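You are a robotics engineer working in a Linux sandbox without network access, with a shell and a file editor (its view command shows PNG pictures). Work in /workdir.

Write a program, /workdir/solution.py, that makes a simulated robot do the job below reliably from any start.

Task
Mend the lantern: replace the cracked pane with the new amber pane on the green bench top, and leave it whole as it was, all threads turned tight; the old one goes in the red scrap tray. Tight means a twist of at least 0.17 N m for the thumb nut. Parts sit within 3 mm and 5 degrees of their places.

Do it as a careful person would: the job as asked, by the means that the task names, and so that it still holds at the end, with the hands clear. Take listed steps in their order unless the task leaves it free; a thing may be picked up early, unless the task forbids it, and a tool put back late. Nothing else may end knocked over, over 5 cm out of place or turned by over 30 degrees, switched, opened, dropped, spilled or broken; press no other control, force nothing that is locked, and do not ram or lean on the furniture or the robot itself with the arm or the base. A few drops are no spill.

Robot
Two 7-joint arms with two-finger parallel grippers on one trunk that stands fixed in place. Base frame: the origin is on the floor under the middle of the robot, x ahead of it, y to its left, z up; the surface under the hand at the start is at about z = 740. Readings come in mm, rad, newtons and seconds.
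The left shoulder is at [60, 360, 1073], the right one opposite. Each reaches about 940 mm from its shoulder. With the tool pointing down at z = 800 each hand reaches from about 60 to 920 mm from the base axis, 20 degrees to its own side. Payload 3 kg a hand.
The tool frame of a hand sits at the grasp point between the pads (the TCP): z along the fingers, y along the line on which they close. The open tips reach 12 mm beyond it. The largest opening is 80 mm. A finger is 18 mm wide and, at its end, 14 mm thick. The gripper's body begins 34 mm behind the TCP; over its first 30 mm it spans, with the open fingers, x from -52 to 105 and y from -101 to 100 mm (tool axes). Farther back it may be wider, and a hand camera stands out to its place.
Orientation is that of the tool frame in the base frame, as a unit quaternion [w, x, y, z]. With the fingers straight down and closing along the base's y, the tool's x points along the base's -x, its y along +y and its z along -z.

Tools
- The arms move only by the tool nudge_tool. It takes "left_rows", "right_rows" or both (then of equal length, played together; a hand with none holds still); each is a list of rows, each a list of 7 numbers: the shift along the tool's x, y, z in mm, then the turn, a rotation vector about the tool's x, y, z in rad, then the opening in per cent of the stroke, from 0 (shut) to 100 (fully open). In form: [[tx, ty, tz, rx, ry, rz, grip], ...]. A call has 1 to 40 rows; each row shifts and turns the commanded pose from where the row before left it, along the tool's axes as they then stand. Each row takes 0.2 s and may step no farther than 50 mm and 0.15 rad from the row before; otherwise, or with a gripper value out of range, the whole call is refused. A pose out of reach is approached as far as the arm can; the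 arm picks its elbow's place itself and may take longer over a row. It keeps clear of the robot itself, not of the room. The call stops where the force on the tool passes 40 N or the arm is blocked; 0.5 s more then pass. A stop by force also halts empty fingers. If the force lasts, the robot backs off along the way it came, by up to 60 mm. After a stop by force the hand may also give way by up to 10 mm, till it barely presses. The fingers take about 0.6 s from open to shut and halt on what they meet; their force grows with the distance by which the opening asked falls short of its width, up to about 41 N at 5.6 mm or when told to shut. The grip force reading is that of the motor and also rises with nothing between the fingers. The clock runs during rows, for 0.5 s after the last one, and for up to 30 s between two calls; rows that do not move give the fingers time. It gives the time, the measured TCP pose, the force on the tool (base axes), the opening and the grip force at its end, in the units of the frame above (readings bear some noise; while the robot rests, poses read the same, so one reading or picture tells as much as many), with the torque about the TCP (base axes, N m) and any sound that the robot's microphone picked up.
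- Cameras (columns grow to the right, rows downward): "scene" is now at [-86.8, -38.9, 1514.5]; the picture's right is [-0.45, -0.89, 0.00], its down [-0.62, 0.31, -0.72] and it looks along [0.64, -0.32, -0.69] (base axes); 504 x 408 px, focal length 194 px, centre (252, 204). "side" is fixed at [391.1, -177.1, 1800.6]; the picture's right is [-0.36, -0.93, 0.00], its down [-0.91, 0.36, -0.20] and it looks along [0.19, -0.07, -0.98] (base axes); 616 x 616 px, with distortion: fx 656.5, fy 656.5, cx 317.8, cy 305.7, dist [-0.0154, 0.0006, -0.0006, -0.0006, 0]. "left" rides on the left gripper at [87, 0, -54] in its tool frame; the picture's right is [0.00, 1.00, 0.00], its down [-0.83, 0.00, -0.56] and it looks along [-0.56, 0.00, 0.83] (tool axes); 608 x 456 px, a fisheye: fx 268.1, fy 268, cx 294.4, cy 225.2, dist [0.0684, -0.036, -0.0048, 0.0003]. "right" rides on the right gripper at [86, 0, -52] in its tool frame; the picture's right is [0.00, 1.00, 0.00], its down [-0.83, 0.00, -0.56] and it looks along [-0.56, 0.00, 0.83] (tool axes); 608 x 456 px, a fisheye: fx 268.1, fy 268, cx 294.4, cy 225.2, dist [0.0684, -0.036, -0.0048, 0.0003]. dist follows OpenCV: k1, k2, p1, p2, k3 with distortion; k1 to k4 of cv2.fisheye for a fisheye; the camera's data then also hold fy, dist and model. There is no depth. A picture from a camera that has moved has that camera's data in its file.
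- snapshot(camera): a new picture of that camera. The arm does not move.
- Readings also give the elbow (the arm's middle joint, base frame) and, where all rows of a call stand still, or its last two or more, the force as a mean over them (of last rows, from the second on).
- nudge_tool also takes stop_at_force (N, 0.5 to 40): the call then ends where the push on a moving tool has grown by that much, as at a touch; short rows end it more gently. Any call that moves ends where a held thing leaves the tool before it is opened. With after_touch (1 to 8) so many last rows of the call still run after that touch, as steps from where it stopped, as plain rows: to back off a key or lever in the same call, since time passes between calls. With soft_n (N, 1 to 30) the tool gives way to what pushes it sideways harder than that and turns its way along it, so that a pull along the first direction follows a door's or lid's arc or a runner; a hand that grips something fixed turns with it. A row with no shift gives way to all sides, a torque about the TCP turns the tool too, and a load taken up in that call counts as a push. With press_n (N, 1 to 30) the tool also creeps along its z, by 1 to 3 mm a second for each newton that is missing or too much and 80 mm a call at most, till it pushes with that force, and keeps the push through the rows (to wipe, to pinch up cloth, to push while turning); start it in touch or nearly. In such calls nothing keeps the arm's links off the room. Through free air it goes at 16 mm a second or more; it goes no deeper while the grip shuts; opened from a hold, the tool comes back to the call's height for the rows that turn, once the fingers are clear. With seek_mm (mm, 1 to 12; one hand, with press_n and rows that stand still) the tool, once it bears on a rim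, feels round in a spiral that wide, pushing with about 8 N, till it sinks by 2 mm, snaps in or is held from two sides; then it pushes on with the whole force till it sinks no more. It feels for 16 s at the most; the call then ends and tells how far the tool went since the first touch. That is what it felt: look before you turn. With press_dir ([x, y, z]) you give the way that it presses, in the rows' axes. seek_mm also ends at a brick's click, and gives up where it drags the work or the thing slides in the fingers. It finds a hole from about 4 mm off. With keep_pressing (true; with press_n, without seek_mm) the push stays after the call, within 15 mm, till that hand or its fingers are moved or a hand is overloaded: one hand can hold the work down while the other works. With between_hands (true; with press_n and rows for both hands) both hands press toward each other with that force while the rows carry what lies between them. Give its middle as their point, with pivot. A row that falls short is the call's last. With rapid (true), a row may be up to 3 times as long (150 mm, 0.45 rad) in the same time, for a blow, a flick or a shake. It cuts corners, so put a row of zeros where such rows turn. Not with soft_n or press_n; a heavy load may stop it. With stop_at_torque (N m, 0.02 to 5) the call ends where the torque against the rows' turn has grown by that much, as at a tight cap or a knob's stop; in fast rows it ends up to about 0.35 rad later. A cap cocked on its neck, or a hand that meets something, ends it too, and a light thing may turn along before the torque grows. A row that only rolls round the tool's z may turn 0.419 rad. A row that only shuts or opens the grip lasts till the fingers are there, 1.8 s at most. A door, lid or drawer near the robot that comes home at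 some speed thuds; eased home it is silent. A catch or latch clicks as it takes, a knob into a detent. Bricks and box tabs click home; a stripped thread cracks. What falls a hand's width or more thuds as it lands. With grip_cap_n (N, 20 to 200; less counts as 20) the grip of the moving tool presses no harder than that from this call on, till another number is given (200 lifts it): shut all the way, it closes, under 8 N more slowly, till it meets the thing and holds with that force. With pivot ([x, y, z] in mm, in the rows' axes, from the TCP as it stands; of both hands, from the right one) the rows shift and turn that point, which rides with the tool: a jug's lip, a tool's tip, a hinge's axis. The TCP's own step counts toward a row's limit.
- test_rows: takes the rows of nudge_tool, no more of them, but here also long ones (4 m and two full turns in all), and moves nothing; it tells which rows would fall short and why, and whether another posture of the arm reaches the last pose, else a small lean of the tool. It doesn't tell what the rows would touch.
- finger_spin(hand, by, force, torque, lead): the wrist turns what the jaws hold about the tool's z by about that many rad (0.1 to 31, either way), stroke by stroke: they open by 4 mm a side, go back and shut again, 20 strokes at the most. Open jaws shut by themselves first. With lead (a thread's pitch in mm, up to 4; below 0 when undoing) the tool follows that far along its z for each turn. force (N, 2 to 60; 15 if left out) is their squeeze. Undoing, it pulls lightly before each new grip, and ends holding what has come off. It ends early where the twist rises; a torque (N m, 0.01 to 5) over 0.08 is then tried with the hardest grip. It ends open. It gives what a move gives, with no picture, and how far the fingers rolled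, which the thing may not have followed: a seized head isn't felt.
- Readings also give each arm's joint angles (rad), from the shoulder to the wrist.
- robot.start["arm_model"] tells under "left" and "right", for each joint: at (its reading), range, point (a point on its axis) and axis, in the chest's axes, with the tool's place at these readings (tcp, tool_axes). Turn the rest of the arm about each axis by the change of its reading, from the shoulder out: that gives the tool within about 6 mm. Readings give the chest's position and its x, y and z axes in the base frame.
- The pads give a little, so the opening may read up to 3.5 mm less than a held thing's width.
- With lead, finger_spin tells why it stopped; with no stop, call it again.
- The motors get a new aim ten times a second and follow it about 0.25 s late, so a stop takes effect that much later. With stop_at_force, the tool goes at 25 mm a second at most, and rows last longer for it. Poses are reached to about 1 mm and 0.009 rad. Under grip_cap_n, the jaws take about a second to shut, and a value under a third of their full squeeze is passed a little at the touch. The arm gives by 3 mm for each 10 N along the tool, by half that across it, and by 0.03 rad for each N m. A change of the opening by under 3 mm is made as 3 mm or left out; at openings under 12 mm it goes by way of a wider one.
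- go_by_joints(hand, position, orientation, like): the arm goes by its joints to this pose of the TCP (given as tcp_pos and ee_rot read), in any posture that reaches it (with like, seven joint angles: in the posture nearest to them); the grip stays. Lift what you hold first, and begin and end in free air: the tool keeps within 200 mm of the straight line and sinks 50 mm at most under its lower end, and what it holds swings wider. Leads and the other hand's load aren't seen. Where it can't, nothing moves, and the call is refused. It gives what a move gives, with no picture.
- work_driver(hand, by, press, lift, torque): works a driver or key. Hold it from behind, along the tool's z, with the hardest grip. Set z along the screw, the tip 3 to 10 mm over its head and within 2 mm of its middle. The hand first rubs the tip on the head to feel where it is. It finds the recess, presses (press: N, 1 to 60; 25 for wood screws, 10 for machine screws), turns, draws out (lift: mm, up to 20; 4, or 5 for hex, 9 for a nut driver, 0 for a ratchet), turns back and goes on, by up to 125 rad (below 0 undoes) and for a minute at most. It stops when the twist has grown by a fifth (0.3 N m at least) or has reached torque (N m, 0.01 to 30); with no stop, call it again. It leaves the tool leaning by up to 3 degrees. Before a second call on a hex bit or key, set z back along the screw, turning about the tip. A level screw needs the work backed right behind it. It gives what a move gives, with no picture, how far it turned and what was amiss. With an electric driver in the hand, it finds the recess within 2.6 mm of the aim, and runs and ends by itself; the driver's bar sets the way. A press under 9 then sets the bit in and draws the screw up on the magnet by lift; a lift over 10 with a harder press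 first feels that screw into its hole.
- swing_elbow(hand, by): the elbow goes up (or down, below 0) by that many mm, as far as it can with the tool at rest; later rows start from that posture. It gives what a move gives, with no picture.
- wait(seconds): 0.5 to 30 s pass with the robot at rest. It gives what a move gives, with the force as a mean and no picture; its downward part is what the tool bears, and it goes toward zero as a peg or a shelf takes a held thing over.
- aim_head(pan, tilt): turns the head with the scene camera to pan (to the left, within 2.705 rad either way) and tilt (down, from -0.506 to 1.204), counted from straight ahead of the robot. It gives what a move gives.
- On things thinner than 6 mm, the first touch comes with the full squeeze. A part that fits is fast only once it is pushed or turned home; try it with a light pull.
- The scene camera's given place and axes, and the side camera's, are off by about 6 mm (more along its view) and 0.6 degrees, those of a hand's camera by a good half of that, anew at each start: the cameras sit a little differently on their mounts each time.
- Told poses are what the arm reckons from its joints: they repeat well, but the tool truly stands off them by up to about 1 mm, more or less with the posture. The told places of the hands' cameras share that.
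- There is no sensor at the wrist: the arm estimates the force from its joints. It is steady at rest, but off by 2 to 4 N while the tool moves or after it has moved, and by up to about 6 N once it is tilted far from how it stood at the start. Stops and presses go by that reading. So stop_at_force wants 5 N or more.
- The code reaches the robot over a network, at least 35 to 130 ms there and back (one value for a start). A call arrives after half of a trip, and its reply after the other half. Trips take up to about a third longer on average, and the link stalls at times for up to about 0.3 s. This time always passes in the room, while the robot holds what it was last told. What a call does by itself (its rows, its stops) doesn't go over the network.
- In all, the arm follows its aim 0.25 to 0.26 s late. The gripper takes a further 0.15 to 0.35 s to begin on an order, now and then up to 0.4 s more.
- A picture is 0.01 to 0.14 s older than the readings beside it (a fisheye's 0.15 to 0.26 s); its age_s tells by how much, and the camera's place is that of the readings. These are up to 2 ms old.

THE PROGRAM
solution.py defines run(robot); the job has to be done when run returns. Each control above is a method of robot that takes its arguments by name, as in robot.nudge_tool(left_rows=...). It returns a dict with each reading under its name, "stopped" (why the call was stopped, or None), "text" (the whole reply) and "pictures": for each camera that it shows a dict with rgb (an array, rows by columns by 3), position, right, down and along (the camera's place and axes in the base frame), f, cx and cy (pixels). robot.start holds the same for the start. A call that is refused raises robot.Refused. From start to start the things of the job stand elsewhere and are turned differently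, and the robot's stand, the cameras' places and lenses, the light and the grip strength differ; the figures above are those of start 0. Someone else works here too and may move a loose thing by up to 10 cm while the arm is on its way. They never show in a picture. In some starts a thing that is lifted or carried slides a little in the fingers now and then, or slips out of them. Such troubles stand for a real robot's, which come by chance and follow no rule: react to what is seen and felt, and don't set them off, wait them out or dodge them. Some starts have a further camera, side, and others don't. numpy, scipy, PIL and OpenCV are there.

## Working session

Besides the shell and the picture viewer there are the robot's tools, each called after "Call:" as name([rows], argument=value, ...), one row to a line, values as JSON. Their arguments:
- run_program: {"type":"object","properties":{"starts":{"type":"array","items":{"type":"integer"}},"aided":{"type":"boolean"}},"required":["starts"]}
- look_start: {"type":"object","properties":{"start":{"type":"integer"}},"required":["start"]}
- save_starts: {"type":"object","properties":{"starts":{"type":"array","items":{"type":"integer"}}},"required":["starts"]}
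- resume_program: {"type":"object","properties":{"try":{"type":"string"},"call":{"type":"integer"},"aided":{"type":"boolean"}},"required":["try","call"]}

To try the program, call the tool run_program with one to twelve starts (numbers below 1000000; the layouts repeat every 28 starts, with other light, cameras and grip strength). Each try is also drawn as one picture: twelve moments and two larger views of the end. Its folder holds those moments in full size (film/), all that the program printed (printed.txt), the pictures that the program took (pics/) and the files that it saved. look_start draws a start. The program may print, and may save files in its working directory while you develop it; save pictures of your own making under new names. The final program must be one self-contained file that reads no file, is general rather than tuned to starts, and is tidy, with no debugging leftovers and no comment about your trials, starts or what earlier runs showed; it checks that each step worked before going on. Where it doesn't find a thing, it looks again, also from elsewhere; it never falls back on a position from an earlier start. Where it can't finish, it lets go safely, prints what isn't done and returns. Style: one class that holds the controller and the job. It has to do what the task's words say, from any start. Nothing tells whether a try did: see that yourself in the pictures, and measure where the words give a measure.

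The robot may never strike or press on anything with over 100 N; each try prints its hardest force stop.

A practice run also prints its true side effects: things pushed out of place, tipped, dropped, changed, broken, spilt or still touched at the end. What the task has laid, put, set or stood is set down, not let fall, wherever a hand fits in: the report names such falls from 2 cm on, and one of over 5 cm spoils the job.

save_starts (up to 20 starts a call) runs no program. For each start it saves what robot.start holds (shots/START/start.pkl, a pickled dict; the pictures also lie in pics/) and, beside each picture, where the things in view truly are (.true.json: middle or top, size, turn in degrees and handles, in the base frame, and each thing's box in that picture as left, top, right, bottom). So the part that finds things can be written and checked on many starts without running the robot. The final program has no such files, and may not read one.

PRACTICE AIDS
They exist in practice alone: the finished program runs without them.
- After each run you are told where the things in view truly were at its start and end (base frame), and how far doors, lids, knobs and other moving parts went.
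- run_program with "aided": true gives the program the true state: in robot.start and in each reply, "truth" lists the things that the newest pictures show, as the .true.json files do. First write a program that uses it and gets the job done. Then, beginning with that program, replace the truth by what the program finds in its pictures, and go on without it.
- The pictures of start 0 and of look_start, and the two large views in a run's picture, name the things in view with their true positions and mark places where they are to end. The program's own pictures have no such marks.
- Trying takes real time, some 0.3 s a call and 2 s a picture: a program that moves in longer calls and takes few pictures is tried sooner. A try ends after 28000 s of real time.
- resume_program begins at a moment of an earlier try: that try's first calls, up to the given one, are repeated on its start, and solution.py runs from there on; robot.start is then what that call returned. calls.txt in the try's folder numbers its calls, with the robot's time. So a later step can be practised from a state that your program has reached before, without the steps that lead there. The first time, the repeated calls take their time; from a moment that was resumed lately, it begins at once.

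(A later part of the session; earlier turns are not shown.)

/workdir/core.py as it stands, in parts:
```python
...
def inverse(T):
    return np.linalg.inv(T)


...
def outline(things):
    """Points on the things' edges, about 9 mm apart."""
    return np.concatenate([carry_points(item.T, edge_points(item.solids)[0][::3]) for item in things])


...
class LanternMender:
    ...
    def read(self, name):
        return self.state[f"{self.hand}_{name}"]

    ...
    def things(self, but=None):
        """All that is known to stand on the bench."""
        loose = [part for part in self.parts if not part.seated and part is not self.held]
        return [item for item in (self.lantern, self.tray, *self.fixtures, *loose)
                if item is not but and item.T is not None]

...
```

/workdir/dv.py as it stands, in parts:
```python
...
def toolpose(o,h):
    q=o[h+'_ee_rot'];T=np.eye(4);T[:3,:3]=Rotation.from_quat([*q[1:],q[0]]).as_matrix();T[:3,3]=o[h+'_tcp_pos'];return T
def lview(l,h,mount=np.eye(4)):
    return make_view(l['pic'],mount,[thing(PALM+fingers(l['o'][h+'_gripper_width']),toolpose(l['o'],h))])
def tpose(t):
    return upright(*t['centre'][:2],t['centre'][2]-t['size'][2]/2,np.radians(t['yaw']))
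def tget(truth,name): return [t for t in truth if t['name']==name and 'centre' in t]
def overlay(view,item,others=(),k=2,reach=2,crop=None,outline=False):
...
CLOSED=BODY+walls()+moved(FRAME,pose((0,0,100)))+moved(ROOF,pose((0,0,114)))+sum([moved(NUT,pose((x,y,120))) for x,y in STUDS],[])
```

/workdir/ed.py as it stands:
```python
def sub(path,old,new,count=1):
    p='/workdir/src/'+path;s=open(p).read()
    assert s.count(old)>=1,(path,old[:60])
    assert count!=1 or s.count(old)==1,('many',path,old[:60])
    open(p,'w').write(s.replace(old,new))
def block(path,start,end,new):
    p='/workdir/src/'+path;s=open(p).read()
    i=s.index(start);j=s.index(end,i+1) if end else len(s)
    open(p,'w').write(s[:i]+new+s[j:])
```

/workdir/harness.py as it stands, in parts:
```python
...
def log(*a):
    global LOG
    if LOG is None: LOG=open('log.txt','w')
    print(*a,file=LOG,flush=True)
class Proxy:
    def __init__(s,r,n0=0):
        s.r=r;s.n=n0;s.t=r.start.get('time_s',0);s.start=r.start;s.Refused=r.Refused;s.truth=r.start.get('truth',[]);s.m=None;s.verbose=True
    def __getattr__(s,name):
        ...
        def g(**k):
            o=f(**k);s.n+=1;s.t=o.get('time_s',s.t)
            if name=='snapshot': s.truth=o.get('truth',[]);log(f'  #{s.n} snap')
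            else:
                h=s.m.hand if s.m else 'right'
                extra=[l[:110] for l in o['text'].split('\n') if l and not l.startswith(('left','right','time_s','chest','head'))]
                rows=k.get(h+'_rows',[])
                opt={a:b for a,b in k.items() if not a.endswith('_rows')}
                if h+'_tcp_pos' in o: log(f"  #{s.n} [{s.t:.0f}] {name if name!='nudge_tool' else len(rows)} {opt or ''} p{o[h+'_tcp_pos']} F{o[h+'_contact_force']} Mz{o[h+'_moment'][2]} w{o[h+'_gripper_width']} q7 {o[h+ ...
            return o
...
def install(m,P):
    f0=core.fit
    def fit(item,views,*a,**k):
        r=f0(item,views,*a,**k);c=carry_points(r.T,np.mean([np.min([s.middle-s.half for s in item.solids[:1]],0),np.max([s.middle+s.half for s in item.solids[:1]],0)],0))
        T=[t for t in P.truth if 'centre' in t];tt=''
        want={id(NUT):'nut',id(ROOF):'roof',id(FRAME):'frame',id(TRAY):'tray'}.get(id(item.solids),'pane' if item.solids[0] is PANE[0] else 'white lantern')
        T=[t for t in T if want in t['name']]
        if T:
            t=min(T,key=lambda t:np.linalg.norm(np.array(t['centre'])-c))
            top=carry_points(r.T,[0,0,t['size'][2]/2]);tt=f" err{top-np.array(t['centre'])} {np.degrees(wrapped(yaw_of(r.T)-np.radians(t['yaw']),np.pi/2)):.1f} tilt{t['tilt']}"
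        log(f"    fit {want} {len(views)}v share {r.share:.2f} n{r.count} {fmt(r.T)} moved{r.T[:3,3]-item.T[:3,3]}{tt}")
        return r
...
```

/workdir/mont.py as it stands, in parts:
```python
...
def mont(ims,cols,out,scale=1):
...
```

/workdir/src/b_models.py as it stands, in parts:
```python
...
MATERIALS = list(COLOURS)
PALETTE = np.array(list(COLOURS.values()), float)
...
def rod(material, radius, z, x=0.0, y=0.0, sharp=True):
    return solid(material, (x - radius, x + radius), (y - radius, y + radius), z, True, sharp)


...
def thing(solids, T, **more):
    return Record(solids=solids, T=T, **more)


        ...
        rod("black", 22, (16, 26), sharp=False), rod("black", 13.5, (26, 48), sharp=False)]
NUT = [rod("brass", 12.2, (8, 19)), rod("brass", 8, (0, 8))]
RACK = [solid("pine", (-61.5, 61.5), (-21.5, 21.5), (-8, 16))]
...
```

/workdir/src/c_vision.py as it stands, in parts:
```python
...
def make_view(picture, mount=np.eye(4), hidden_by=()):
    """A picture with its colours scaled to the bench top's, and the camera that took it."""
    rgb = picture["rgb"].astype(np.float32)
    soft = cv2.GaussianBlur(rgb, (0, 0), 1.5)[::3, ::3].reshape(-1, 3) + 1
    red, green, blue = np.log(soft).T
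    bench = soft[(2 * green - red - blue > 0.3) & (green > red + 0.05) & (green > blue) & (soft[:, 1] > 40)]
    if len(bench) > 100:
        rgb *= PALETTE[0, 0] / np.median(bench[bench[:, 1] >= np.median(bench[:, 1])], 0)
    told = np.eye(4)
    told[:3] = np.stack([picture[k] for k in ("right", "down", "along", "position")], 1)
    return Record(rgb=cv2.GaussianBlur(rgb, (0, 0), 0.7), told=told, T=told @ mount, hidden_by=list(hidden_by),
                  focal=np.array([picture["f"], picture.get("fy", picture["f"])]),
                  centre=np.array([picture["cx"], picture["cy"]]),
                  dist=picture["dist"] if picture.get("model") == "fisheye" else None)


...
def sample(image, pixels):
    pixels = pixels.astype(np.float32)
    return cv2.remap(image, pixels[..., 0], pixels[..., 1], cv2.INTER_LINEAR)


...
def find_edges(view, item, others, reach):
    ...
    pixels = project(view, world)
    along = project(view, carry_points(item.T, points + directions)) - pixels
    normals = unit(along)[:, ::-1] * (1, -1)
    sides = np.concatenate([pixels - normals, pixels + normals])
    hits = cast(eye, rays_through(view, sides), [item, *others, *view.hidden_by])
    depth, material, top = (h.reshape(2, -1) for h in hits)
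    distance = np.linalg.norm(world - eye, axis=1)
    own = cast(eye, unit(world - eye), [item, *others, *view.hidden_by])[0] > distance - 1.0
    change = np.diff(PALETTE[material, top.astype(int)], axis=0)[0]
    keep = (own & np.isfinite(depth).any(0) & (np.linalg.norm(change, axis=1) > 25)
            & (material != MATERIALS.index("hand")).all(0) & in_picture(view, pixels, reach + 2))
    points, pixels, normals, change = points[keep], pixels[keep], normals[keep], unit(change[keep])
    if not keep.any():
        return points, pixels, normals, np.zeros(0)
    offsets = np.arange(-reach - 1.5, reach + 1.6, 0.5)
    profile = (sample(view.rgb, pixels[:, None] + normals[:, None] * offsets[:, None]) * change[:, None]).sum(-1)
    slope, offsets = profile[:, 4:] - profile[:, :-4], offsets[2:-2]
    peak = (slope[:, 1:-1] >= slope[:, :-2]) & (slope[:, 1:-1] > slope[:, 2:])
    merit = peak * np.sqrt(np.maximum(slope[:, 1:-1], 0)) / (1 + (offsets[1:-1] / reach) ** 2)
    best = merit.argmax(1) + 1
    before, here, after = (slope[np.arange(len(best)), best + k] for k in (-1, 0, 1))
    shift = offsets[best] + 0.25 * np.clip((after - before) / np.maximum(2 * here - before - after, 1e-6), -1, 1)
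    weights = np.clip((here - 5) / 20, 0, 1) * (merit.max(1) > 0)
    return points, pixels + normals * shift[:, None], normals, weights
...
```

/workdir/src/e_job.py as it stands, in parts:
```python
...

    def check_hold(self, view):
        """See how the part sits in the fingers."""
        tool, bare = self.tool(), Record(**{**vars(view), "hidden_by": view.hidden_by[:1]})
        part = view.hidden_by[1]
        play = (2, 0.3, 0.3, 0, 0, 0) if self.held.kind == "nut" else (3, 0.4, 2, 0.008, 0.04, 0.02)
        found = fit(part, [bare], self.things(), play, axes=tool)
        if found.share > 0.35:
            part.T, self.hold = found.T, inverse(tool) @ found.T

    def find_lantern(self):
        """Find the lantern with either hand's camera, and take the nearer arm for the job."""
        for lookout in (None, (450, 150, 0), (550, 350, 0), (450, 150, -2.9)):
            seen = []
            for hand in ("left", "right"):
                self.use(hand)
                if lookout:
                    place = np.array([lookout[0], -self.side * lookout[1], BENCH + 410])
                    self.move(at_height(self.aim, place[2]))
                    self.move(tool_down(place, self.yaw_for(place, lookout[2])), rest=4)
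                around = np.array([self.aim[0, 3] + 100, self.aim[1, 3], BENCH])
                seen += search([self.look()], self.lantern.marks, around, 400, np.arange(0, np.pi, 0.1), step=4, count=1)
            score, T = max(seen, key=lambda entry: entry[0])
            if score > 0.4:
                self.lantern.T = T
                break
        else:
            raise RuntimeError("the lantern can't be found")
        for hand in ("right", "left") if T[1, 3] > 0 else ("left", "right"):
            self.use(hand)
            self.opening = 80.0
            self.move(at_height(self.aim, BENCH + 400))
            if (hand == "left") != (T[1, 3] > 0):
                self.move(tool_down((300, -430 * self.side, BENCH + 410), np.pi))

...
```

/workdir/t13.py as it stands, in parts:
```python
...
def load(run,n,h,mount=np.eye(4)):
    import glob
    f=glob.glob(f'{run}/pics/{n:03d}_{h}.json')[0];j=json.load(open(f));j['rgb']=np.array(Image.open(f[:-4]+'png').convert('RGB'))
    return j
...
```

View /workdir/my/m.png

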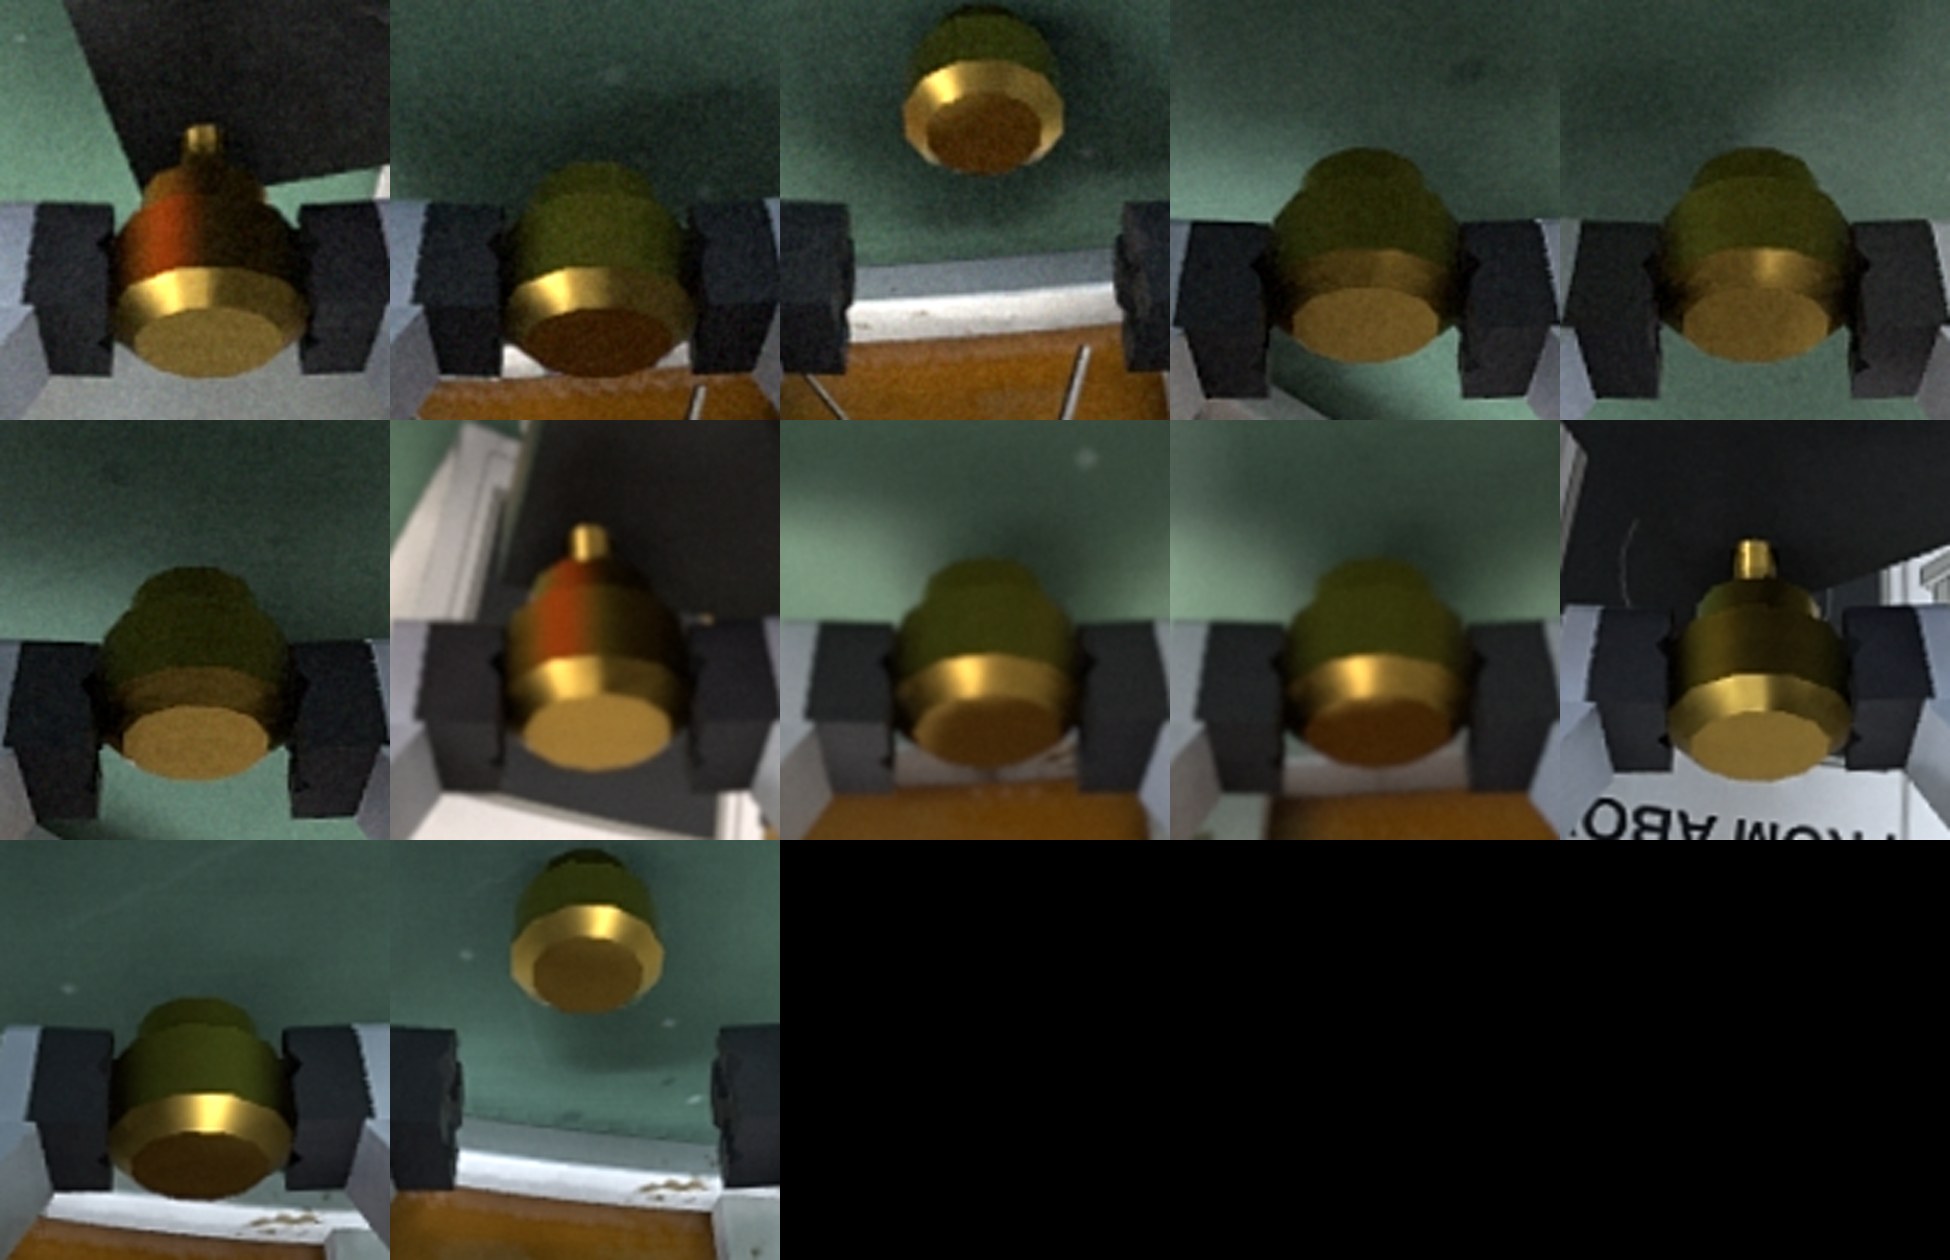

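```bash
cd /workdir; python - <<'EOF'
from ed import *
sub('b_models.py','NUT = [rod("brass", 12.2, (8, 19)), rod("brass", 8, (0, 8))]','NUT = [rod("brass", 12.2, (8, 19)), rod("brass", 8, (0, 8)), rod("brass", 9, (21.9, 22))]')
sub('c_vision.py','''    return Record(rgb=cv2.GaussianBlur(rgb, (0, 0), 0.7), told=told, T=told @ mount, hidden_by=list(hidden_by),
''','''    rgb = cv2.GaussianBlur(rgb, (0, 0), 0.7)
    yellow = 100 * (1 - (rgb[..., 2:] + 8) / (rgb[..., :2].max(-1, keepdims=True) + 8))
    return Record(rgb=rgb, channels=np.dstack([rgb, yellow]), told=told, T=told @ mount, hidden_by=list(hidden_by),
''')
sub('c_vision.py','''    change = np.diff(PALETTE[material, top.astype(int)], axis=0)[0]
''','''    # Brass mirrors its surroundings, so its outline is told by its yellowness alone.
    brass = np.diff((material == MATERIALS.index("brass")) * 100.0, axis=0).T
    change = np.hstack([np.diff(PALETTE[material, top.astype(int)], axis=0)[0] * (brass == 0), brass])
''')
sub('c_vision.py','profile = (sample(view.rgb, pixels','profile = (sample(view.channels, pixels')
block('e_job.py','    def check_hold(','    def find_lantern(','''    def check_hold(self, view):
        """See how the part sits in the fingers: as it was grasped, unless it has clearly slid."""
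        tool, bare = self.tool(), Record(**{**vars(view), "hidden_by": view.hidden_by[:1]})
        part = view.hidden_by[1]
        play = (1.5, 0.3, 0.3, 0, 0, 0) if self.held.kind == "nut" else (1.5, 0.3, 0.7, 0.008, 0.01, 0.02)
        found = fit(part, [bare], self.things(), play, (5, 3, 2, 2), axes=tool)
        slid = fit(part, [bare], self.things(), (3, 0.3, 5, 0.008, 0.1, 0.02), (14, 10, 6, 4, 3, 2, 2), axes=tool)
        found = slid if slid.share > found.share + 0.15 else found
        if found.share > 0.35:
            part.T, self.hold = found.T, inverse(tool) @ found.T

''')
s=open('harness.py').read()
s=s.replace("""    f0=core.fit
    def fit(item,views,*a,**k):
        r=f0(item,views,*a,**k);""","""    f0=core.fit;mv=core.make_view;REC=open('fits.pkl','wb')
    def make_view(*a,**k):
        v=mv(*a,**k);v.k=P.snaps;v.n=P.n;return v
    core.make_view=make_view
    def fit(item,views,*a,**k):
        rec=dict(item=thing(item.solids,item.T),views=[dict(k=v.k,n=v.n,mount=inverse(v.told)@v.T,hidden_by=v.hidden_by) for v in views],a=a,k=k,truth=P.truth,hand=m.hand)
        r=f0(item,views,*a,**k);rec['r']=r;pickle.dump(rec,REC);REC.flush();""")
s=s.replace("if name=='snapshot': s.truth","if name=='snapshot': s.snaps+=1;s.truth").replace("s.m=None;","s.m=None;s.snaps=0;")
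open('harness.py','w').write(s)
EOF
./build.sh
cat > fits.py <<'EOF'
from dv import *
import json,glob
from PIL import Image
def records(run):
    f=open(f'/workdir/runs/{run}/fits.pkl','rb');R=[]
    while True:
        try: R.append(pickle.load(f))
        except EOFError: break
    for r in R:
        r['run']=run;s=r['item'].solids
        r['kind']={0:'?',1:'roof',2:'frame',3:'lantern',4:'pane',5:'nut',6:'tray'}[s[0].material]
    return R
def files(run):
    return sorted([f for f in glob.glob(f'/workdir/runs/{run}/pics/*.png') if not f.split('/')[-1].startswith('000')],key=lambda f:int(f.split('/')[-1].split('_')[0]))
def picture(run,k):
    f=files(run)[k-1];j=json.load(open(f[:-4]+'.json'));j['rgb']=np.array(Image.open(f).convert('RGB'));return j
def views(r): return [make_view(picture(r['run'],v['k']),v['mount'],v['hidden_by']) for v in r['views']]
def others(r): return r['a'][0] if r['a'] else r['k'].get('others',())
EOF
python - <<'EOF'
import sys;sys.path.insert(0,'/workdir')
from dv import *
L=pickle.load(open('runs/012_start0/log.pkl','rb'));M=np.load('my/mount0.npy');ims=[]
for l in L:
    if l['tag'].startswith('nut'):
        v=lview(l,'right',M);tool=toolpose(l['o'],'right')
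        t=min(tget(l['truth'],'thumb nut'),key=lambda t:np.linalg.norm(t['centre']-tool[:3,3]));T=tpose(t)
        oth=[thing(CLOSED[:-6],tpose(x)) for x in tget(l['truth'],'white lantern')]
        r=fit(thing(NUT,T),[v],oth,play=(3,3,0,0,0,0));print(l['tag'],r.T[:3,3]-T[:3,3],r.share,r.count,(inverse(tool)@r.T)[:3,3]);ims.append(overlay(v,thing(NUT,r.T),oth,k=4,crop=(10,55)))
mont(ims,4,'my/m.png')
EOF
```

```text
nut_pre [ 0.117 -0.071  0.   ] 0.8444444444444444 76 [-1.358 -0.071 60.195]
nut_held [-0.585  0.046  0.   ] 0.8026315789473685 61 [-0.077  0.077 15.6  ]
nut_above [0.454 0.376 0.   ] 0.8947368421052632 68 [-1.078 -0.495 16.799]
nut_near [0.152 1.169 0.   ] 0.868421052631579 66 [-1.478 -0.566 16.599]
```

View /workdir/my/m.png

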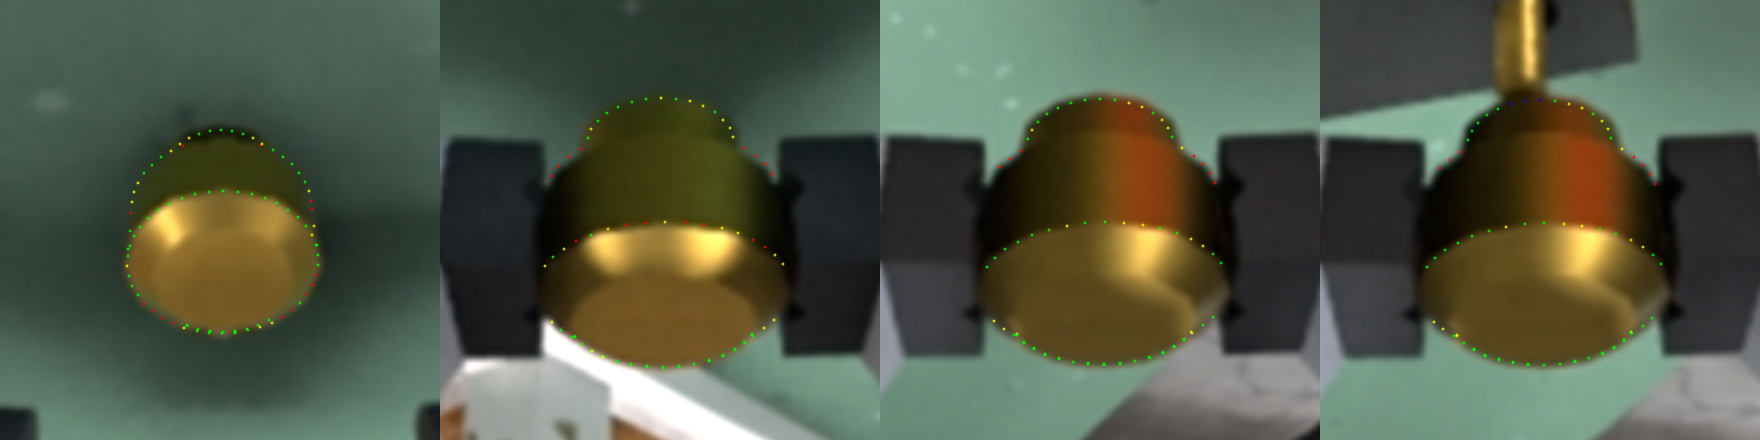

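Call:
run_program(starts=[3,9,12,22], aided=true)

```text
start 3: the program ran to its end; ended at 253 s after 98 calls; force stops 0; side effects: ln roof is still touched; picture: runs/024_start3/film.png
truly, at the start (base frame, mm): white lantern middle [443.0, -189.0, 807.0], turned -93.0 degrees; amber pane middle [446.0, -137.0, 795.0], turned -3.0 degrees; amber pane middle [441.0, -241.0, 795.0], turned -3.0 degrees; amber pane middle [520.0, -605.0, 791.0], turned -90.0 degrees; lantern frame middle [443.0, -189.0, 847.0], turned -93.0 degrees; lantern roof middle [443.0, -189.0, 878.0], turned -93.0 degrees; thumb nut middle [394.0, -135.0, 871.0], turned -93.0 degrees; thumb nut middle [493.0, -244.0, 871.0], turned -93.0 degrees; cracked pane middle [391.0, -187.0, 795.0], turned -93.0 degrees; red scrap tray top [502.0, -452.0, 744.0], turned 9.0 degrees; red scrap tray middle [502.0, -452.0, 752.0], turned 9.0 degrees; leaflet middle [696.0, -161.0, 885.0], turned -93.0 degrees; light switch rocker middle [785.0, 150.0, 1193.0], turned to 7.0 degrees (shut -7.0, open 7.0)
truly, at the end (base frame, mm): white lantern middle [444.0, -189.0, 807.0], turned -92.0 degrees; amber pane middle [446.0, -136.0, 795.0], turned -2.0 degrees; amber pane middle [442.0, -241.0, 795.0], turned -2.0 degrees; amber pane middle [520.0, -605.0, 791.0], turned -90.0 degrees; lantern frame middle [443.0, -189.0, 847.0], turned -92.0 degrees; lantern roof middle [444.0, -188.0, 908.0], turned -92.0 degrees; thumb nut middle [502.0, -30.0, 751.0], turned -34.0 degrees; thumb nut middle [343.0, -68.0, 751.0], turned -56.0 degrees; cracked pane middle [392.0, -186.0, 795.0], turned -92.0 degrees; red scrap tray top [502.0, -452.0, 744.0], turned 9.0 degrees; leaflet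 middle [696.0, -161.0, 885.0], turned -93.0 degrees; red scrap tray middle [502.0, -452.0, 752.0], turned 9.0 degrees
truly, parts that move: light switch rocker turns from -7 (shut) to 7 (open) degrees: 7 at the start, 7 to 7 on the way, 7 at the end
Stopped: there is no place to put the roof. Not done: take off the roof, take off the frame, put the cracked pane in the tray, put in the new pane, put on the frame, put on the roof, screw on the first nut, screw on the second nut, draw back.

start 9: the program ran to its end; ended at 280 s after 115 calls; force stops 0; side effects: ln frame is still touched; picture: runs/024_start9/film.png
truly, at the start (base frame, mm): white lantern middle [669.0, 48.0, 807.0], turned -33.0 degrees; amber pane middle [626.0, 76.0, 795.0], turned 57.0 degrees; amber pane middle [866.0, -60.0, 791.0], turned -45.0 degrees; lantern frame middle [669.0, 48.0, 847.0], turned -33.0 degrees; lantern roof middle [669.0, 48.0, 878.0], turned -33.0 degrees; thumb nut middle [597.0, 33.0, 871.0], turned -33.0 degrees; thumb nut middle [741.0, 63.0, 871.0], turned -33.0 degrees; cracked pane middle [641.0, 4.0, 795.0], turned -33.0 degrees; red scrap tray top [778.0, -170.0, 744.0], turned -45.0 degrees; leaflet middle [670.0, 388.0, 885.0], turned -48.0 degrees; light switch rocker middle [520.0, 662.0, 1193.0], turned to 7.0 degrees (shut -7.0, open 7.0); red scrap tray middle [778.0, -170.0, 752.0], turned -45.0 degrees
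truly, at the end (base frame, mm): white lantern middle [667.0, 47.0, 807.0], turned -33.0 degrees; amber pane middle [696.0, 91.0, 795.0], turned -33.0 degrees; amber pane middle [624.0, 75.0, 795.0], turned 57.0 degrees; amber pane middle [711.0, 18.0, 795.0], turned 57.0 degrees; amber pane middle [866.0, -60.0, 791.0], turned -45.0 degrees; lantern frame middle [667.0, 47.0, 891.0], turned -33.0 degrees; lantern roof middle [529.0, 248.0, 764.0], turned -8.0 degrees; thumb nut middle [610.0, -72.0, 751.0], turned -167.0 degrees; thumb nut middle [548.0, 107.0, 751.0], turned 104.0 degrees; cracked pane middle [639.0, 3.0, 795.0], turned -33.0 degrees; red scrap tray top [778.0, -170.0, 744.0], turned -45.0 degrees; red scrap tray middle [778.0, -170.0, 752.0], turned -45.0 degrees; leaflet middle [670.0, 388.0, 885.0], turned -48.0 degrees
truly, parts that move: light switch rocker turns from -7 (shut) to 7 (open) degrees: 7 at the start, 7 to 7 on the way, 7 at the end
Stopped: there is no place to put the frame. Not done: take off the frame, put the cracked pane in the tray, put in the new pane, put on the frame, put on the roof, screw on the first nut, screw on the second nut, draw back.

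start 12: the program ran to its end; ended at 289 s after 125 calls; force stops 0; side effects: ln frame is still touched; picture: runs/024_start12/film.png
truly, at the start (base frame, mm): white lantern middle [594.0, 235.0, 807.0], turned -45.0 degrees; amber pane middle [557.0, 272.0, 795.0], turned 45.0 degrees; amber pane middle [866.0, 81.0, 791.0], turned -45.0 degrees; lantern frame middle [594.0, 235.0, 847.0], turned -45.0 degrees; lantern roof middle [594.0, 235.0, 878.0], turned -45.0 degrees; thumb nut middle [520.0, 235.0, 871.0], turned -45.0 degrees; thumb nut middle [667.0, 235.0, 871.0], turned -45.0 degrees; cracked pane middle [557.0, 198.0, 795.0], turned -45.0 degrees; red scrap tray top [733.0, 30.0, 744.0], turned -41.0 degrees; leaflet middle [679.0, 485.0, 885.0], turned -59.0 degrees; red scrap tray middle [733.0, 30.0, 752.0], turned -41.0 degrees
truly, at the end (base frame, mm): white lantern middle [595.0, 236.0, 807.0], turned -43.0 degrees; amber pane middle [631.0, 274.0, 795.0], turned -42.0 degrees; amber pane middle [557.0, 271.0, 795.0], turned 47.0 degrees; amber pane middle [634.0, 200.0, 795.0], turned 48.0 degrees; amber pane middle [866.0, 81.0, 791.0], turned -45.0 degrees; lantern frame middle [596.0, 236.0, 891.0], turned -43.0 degrees; lantern roof middle [454.0, 475.0, 764.0], turned 20.0 degrees; thumb nut middle [474.0, 155.0, 751.0], turned 141.0 degrees; thumb nut middle [492.0, 336.0, 751.0], turned -134.0 degrees; cracked pane middle [561.0, 197.0, 795.0], turned -42.0 degrees; red scrap tray top [733.0, 30.0, 744.0], turned -41.0 degrees; red scrap tray middle [733.0, 30.0, 752.0], turned -41.0 degrees; leaflet middle [679.0, 485.0, 885.0], turned -59.0 degrees
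Stopped: there is no place to put the frame. Not done: take off the frame, put the cracked pane in the tray, put in the new pane, put on the frame, put on the roof, screw on the first nut, screw on the second nut, draw back.

start 22: the program ran to its end; ended at 300 s after 128 calls; force stops 0; side effects: none; picture: runs/024_start22/film.png
truly, at the start (base frame, mm): white lantern middle [440.0, -191.0, 807.0], turned -88.0 degrees; amber pane middle [438.0, -139.0, 795.0], turned 2.0 degrees; amber pane middle [441.0, -243.0, 795.0], turned 2.0 degrees; amber pane middle [570.0, -505.0, 791.0], turned -90.0 degrees; lantern frame middle [440.0, -191.0, 847.0], turned -88.0 degrees; lantern roof middle [440.0, -191.0, 878.0], turned -88.0 degrees; thumb nut middle [386.0, -141.0, 871.0], turned -88.0 degrees; thumb nut middle [493.0, -242.0, 871.0], turned -88.0 degrees; cracked pane middle [388.0, -193.0, 795.0], turned -88.0 degrees; red scrap tray top [448.0, -467.0, 744.0], turned -14.0 degrees; leaflet middle [703.0, -61.0, 885.0], turned -79.0 degrees; red scrap tray middle [448.0, -467.0, 752.0], turned -14.0 degrees
truly, at the end (base frame, mm): white lantern middle [441.0, -193.0, 807.0], turned -88.0 degrees; amber pane middle [493.0, -191.0, 795.0], turned -88.0 degrees; amber pane middle [439.0, -141.0, 795.0], turned 2.0 degrees; amber pane middle [443.0, -245.0, 795.0], turned 2.0 degrees; amber pane middle [570.0, -505.0, 791.0], turned -90.0 degrees; lantern frame middle [719.0, -412.0, 747.0], turned -94.0 degrees; lantern roof middle [480.0, 28.0, 764.0], turned -51.0 degrees; thumb nut middle [360.0, -51.0, 751.0], turned -99.0 degrees; thumb nut middle [540.0, -310.0, 751.0], turned 77.0 degrees; cracked pane middle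 [389.0, -195.0, 795.0], turned -88.0 degrees; red scrap tray top [448.0, -467.0, 744.0], turned -14.0 degrees; leaflet middle [703.0, -61.0, 885.0], turned -79.0 degrees; red scrap tray middle [448.0, -467.0, 752.0], turned -14.0 degrees
Stopped: no pane shows a crack. Not done: put the cracked pane in the tray, put in the new pane, put on the frame, put on the roof, screw on the first nut, screw on the second nut, draw back.
```

```bash
cd /workdir; grep crack runs/024_start*/log.txt | grep -v -e '>' -e step -e raise -e Error -e File | cut -c1-120; cat > t15.py <<'EOF'
from fits import *
import sys
def restore(run,k):
    ck=pickle.load(open(f'/workdir/runs/{run}/ck{k}.pkl','rb'));m=LanternMender.__new__(LanternMender);m.__dict__.update(ck['vars']);return m
def draw(m,extra=()):
    im=np.zeros((560,480,3),np.uint8);c=m.lantern.T[:2,3]
    f=lambda p:(int((p[0]-100)/2),int(280-(p[1]-(150 if c[1]>0 else -200))/2))
    for p,r in m.spots: cv2.circle(im,f(p),4,(0,int(min(255,r*2)),0) if r<106 else (0,255,255),-1)
    for p in outline(m.things()+list(extra)): cv2.circle(im,f(p),1,(255,80,80),-1)
    return im
if __name__=='__main__':
    mont([draw(restore(f'024_start{s}',3)) for s in (3,9,12,22)],4,'my/m.png')
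EOF
python t15.py
```

```text
runs/024_start12/log.txt:    crack (557.4,271.9,752.0 yaw-135.2 tilt0.0) 0.0
runs/024_start12/log.txt:    crack (557.4,271.9,752.0 yaw-135.2 tilt0.0) 0.003
runs/024_start12/log.txt:    crack (557.1,198.4,752.0 yaw-45.2 tilt0.0) 0.278
runs/024_start22/log.txt:    crack (493.6,-191.3,752.0 yaw92.3 tilt0.0) 0.093
runs/024_start22/log.txt:    crack (439.6,-141.5,752.0 yaw-177.7 tilt0.0) 0.022
runs/024_start22/log.txt:    crack (389.7,-195.5,752.0 yaw-87.7 tilt0.0) 0.068
runs/024_start9/log.txt:    crack (625.5,76.4,752.0 yaw-123.3 tilt0.0) 0.001
runs/024_start9/log.txt:    crack (640.4,4.4,752.0 yaw-33.3 tilt0.0) 0.26
```

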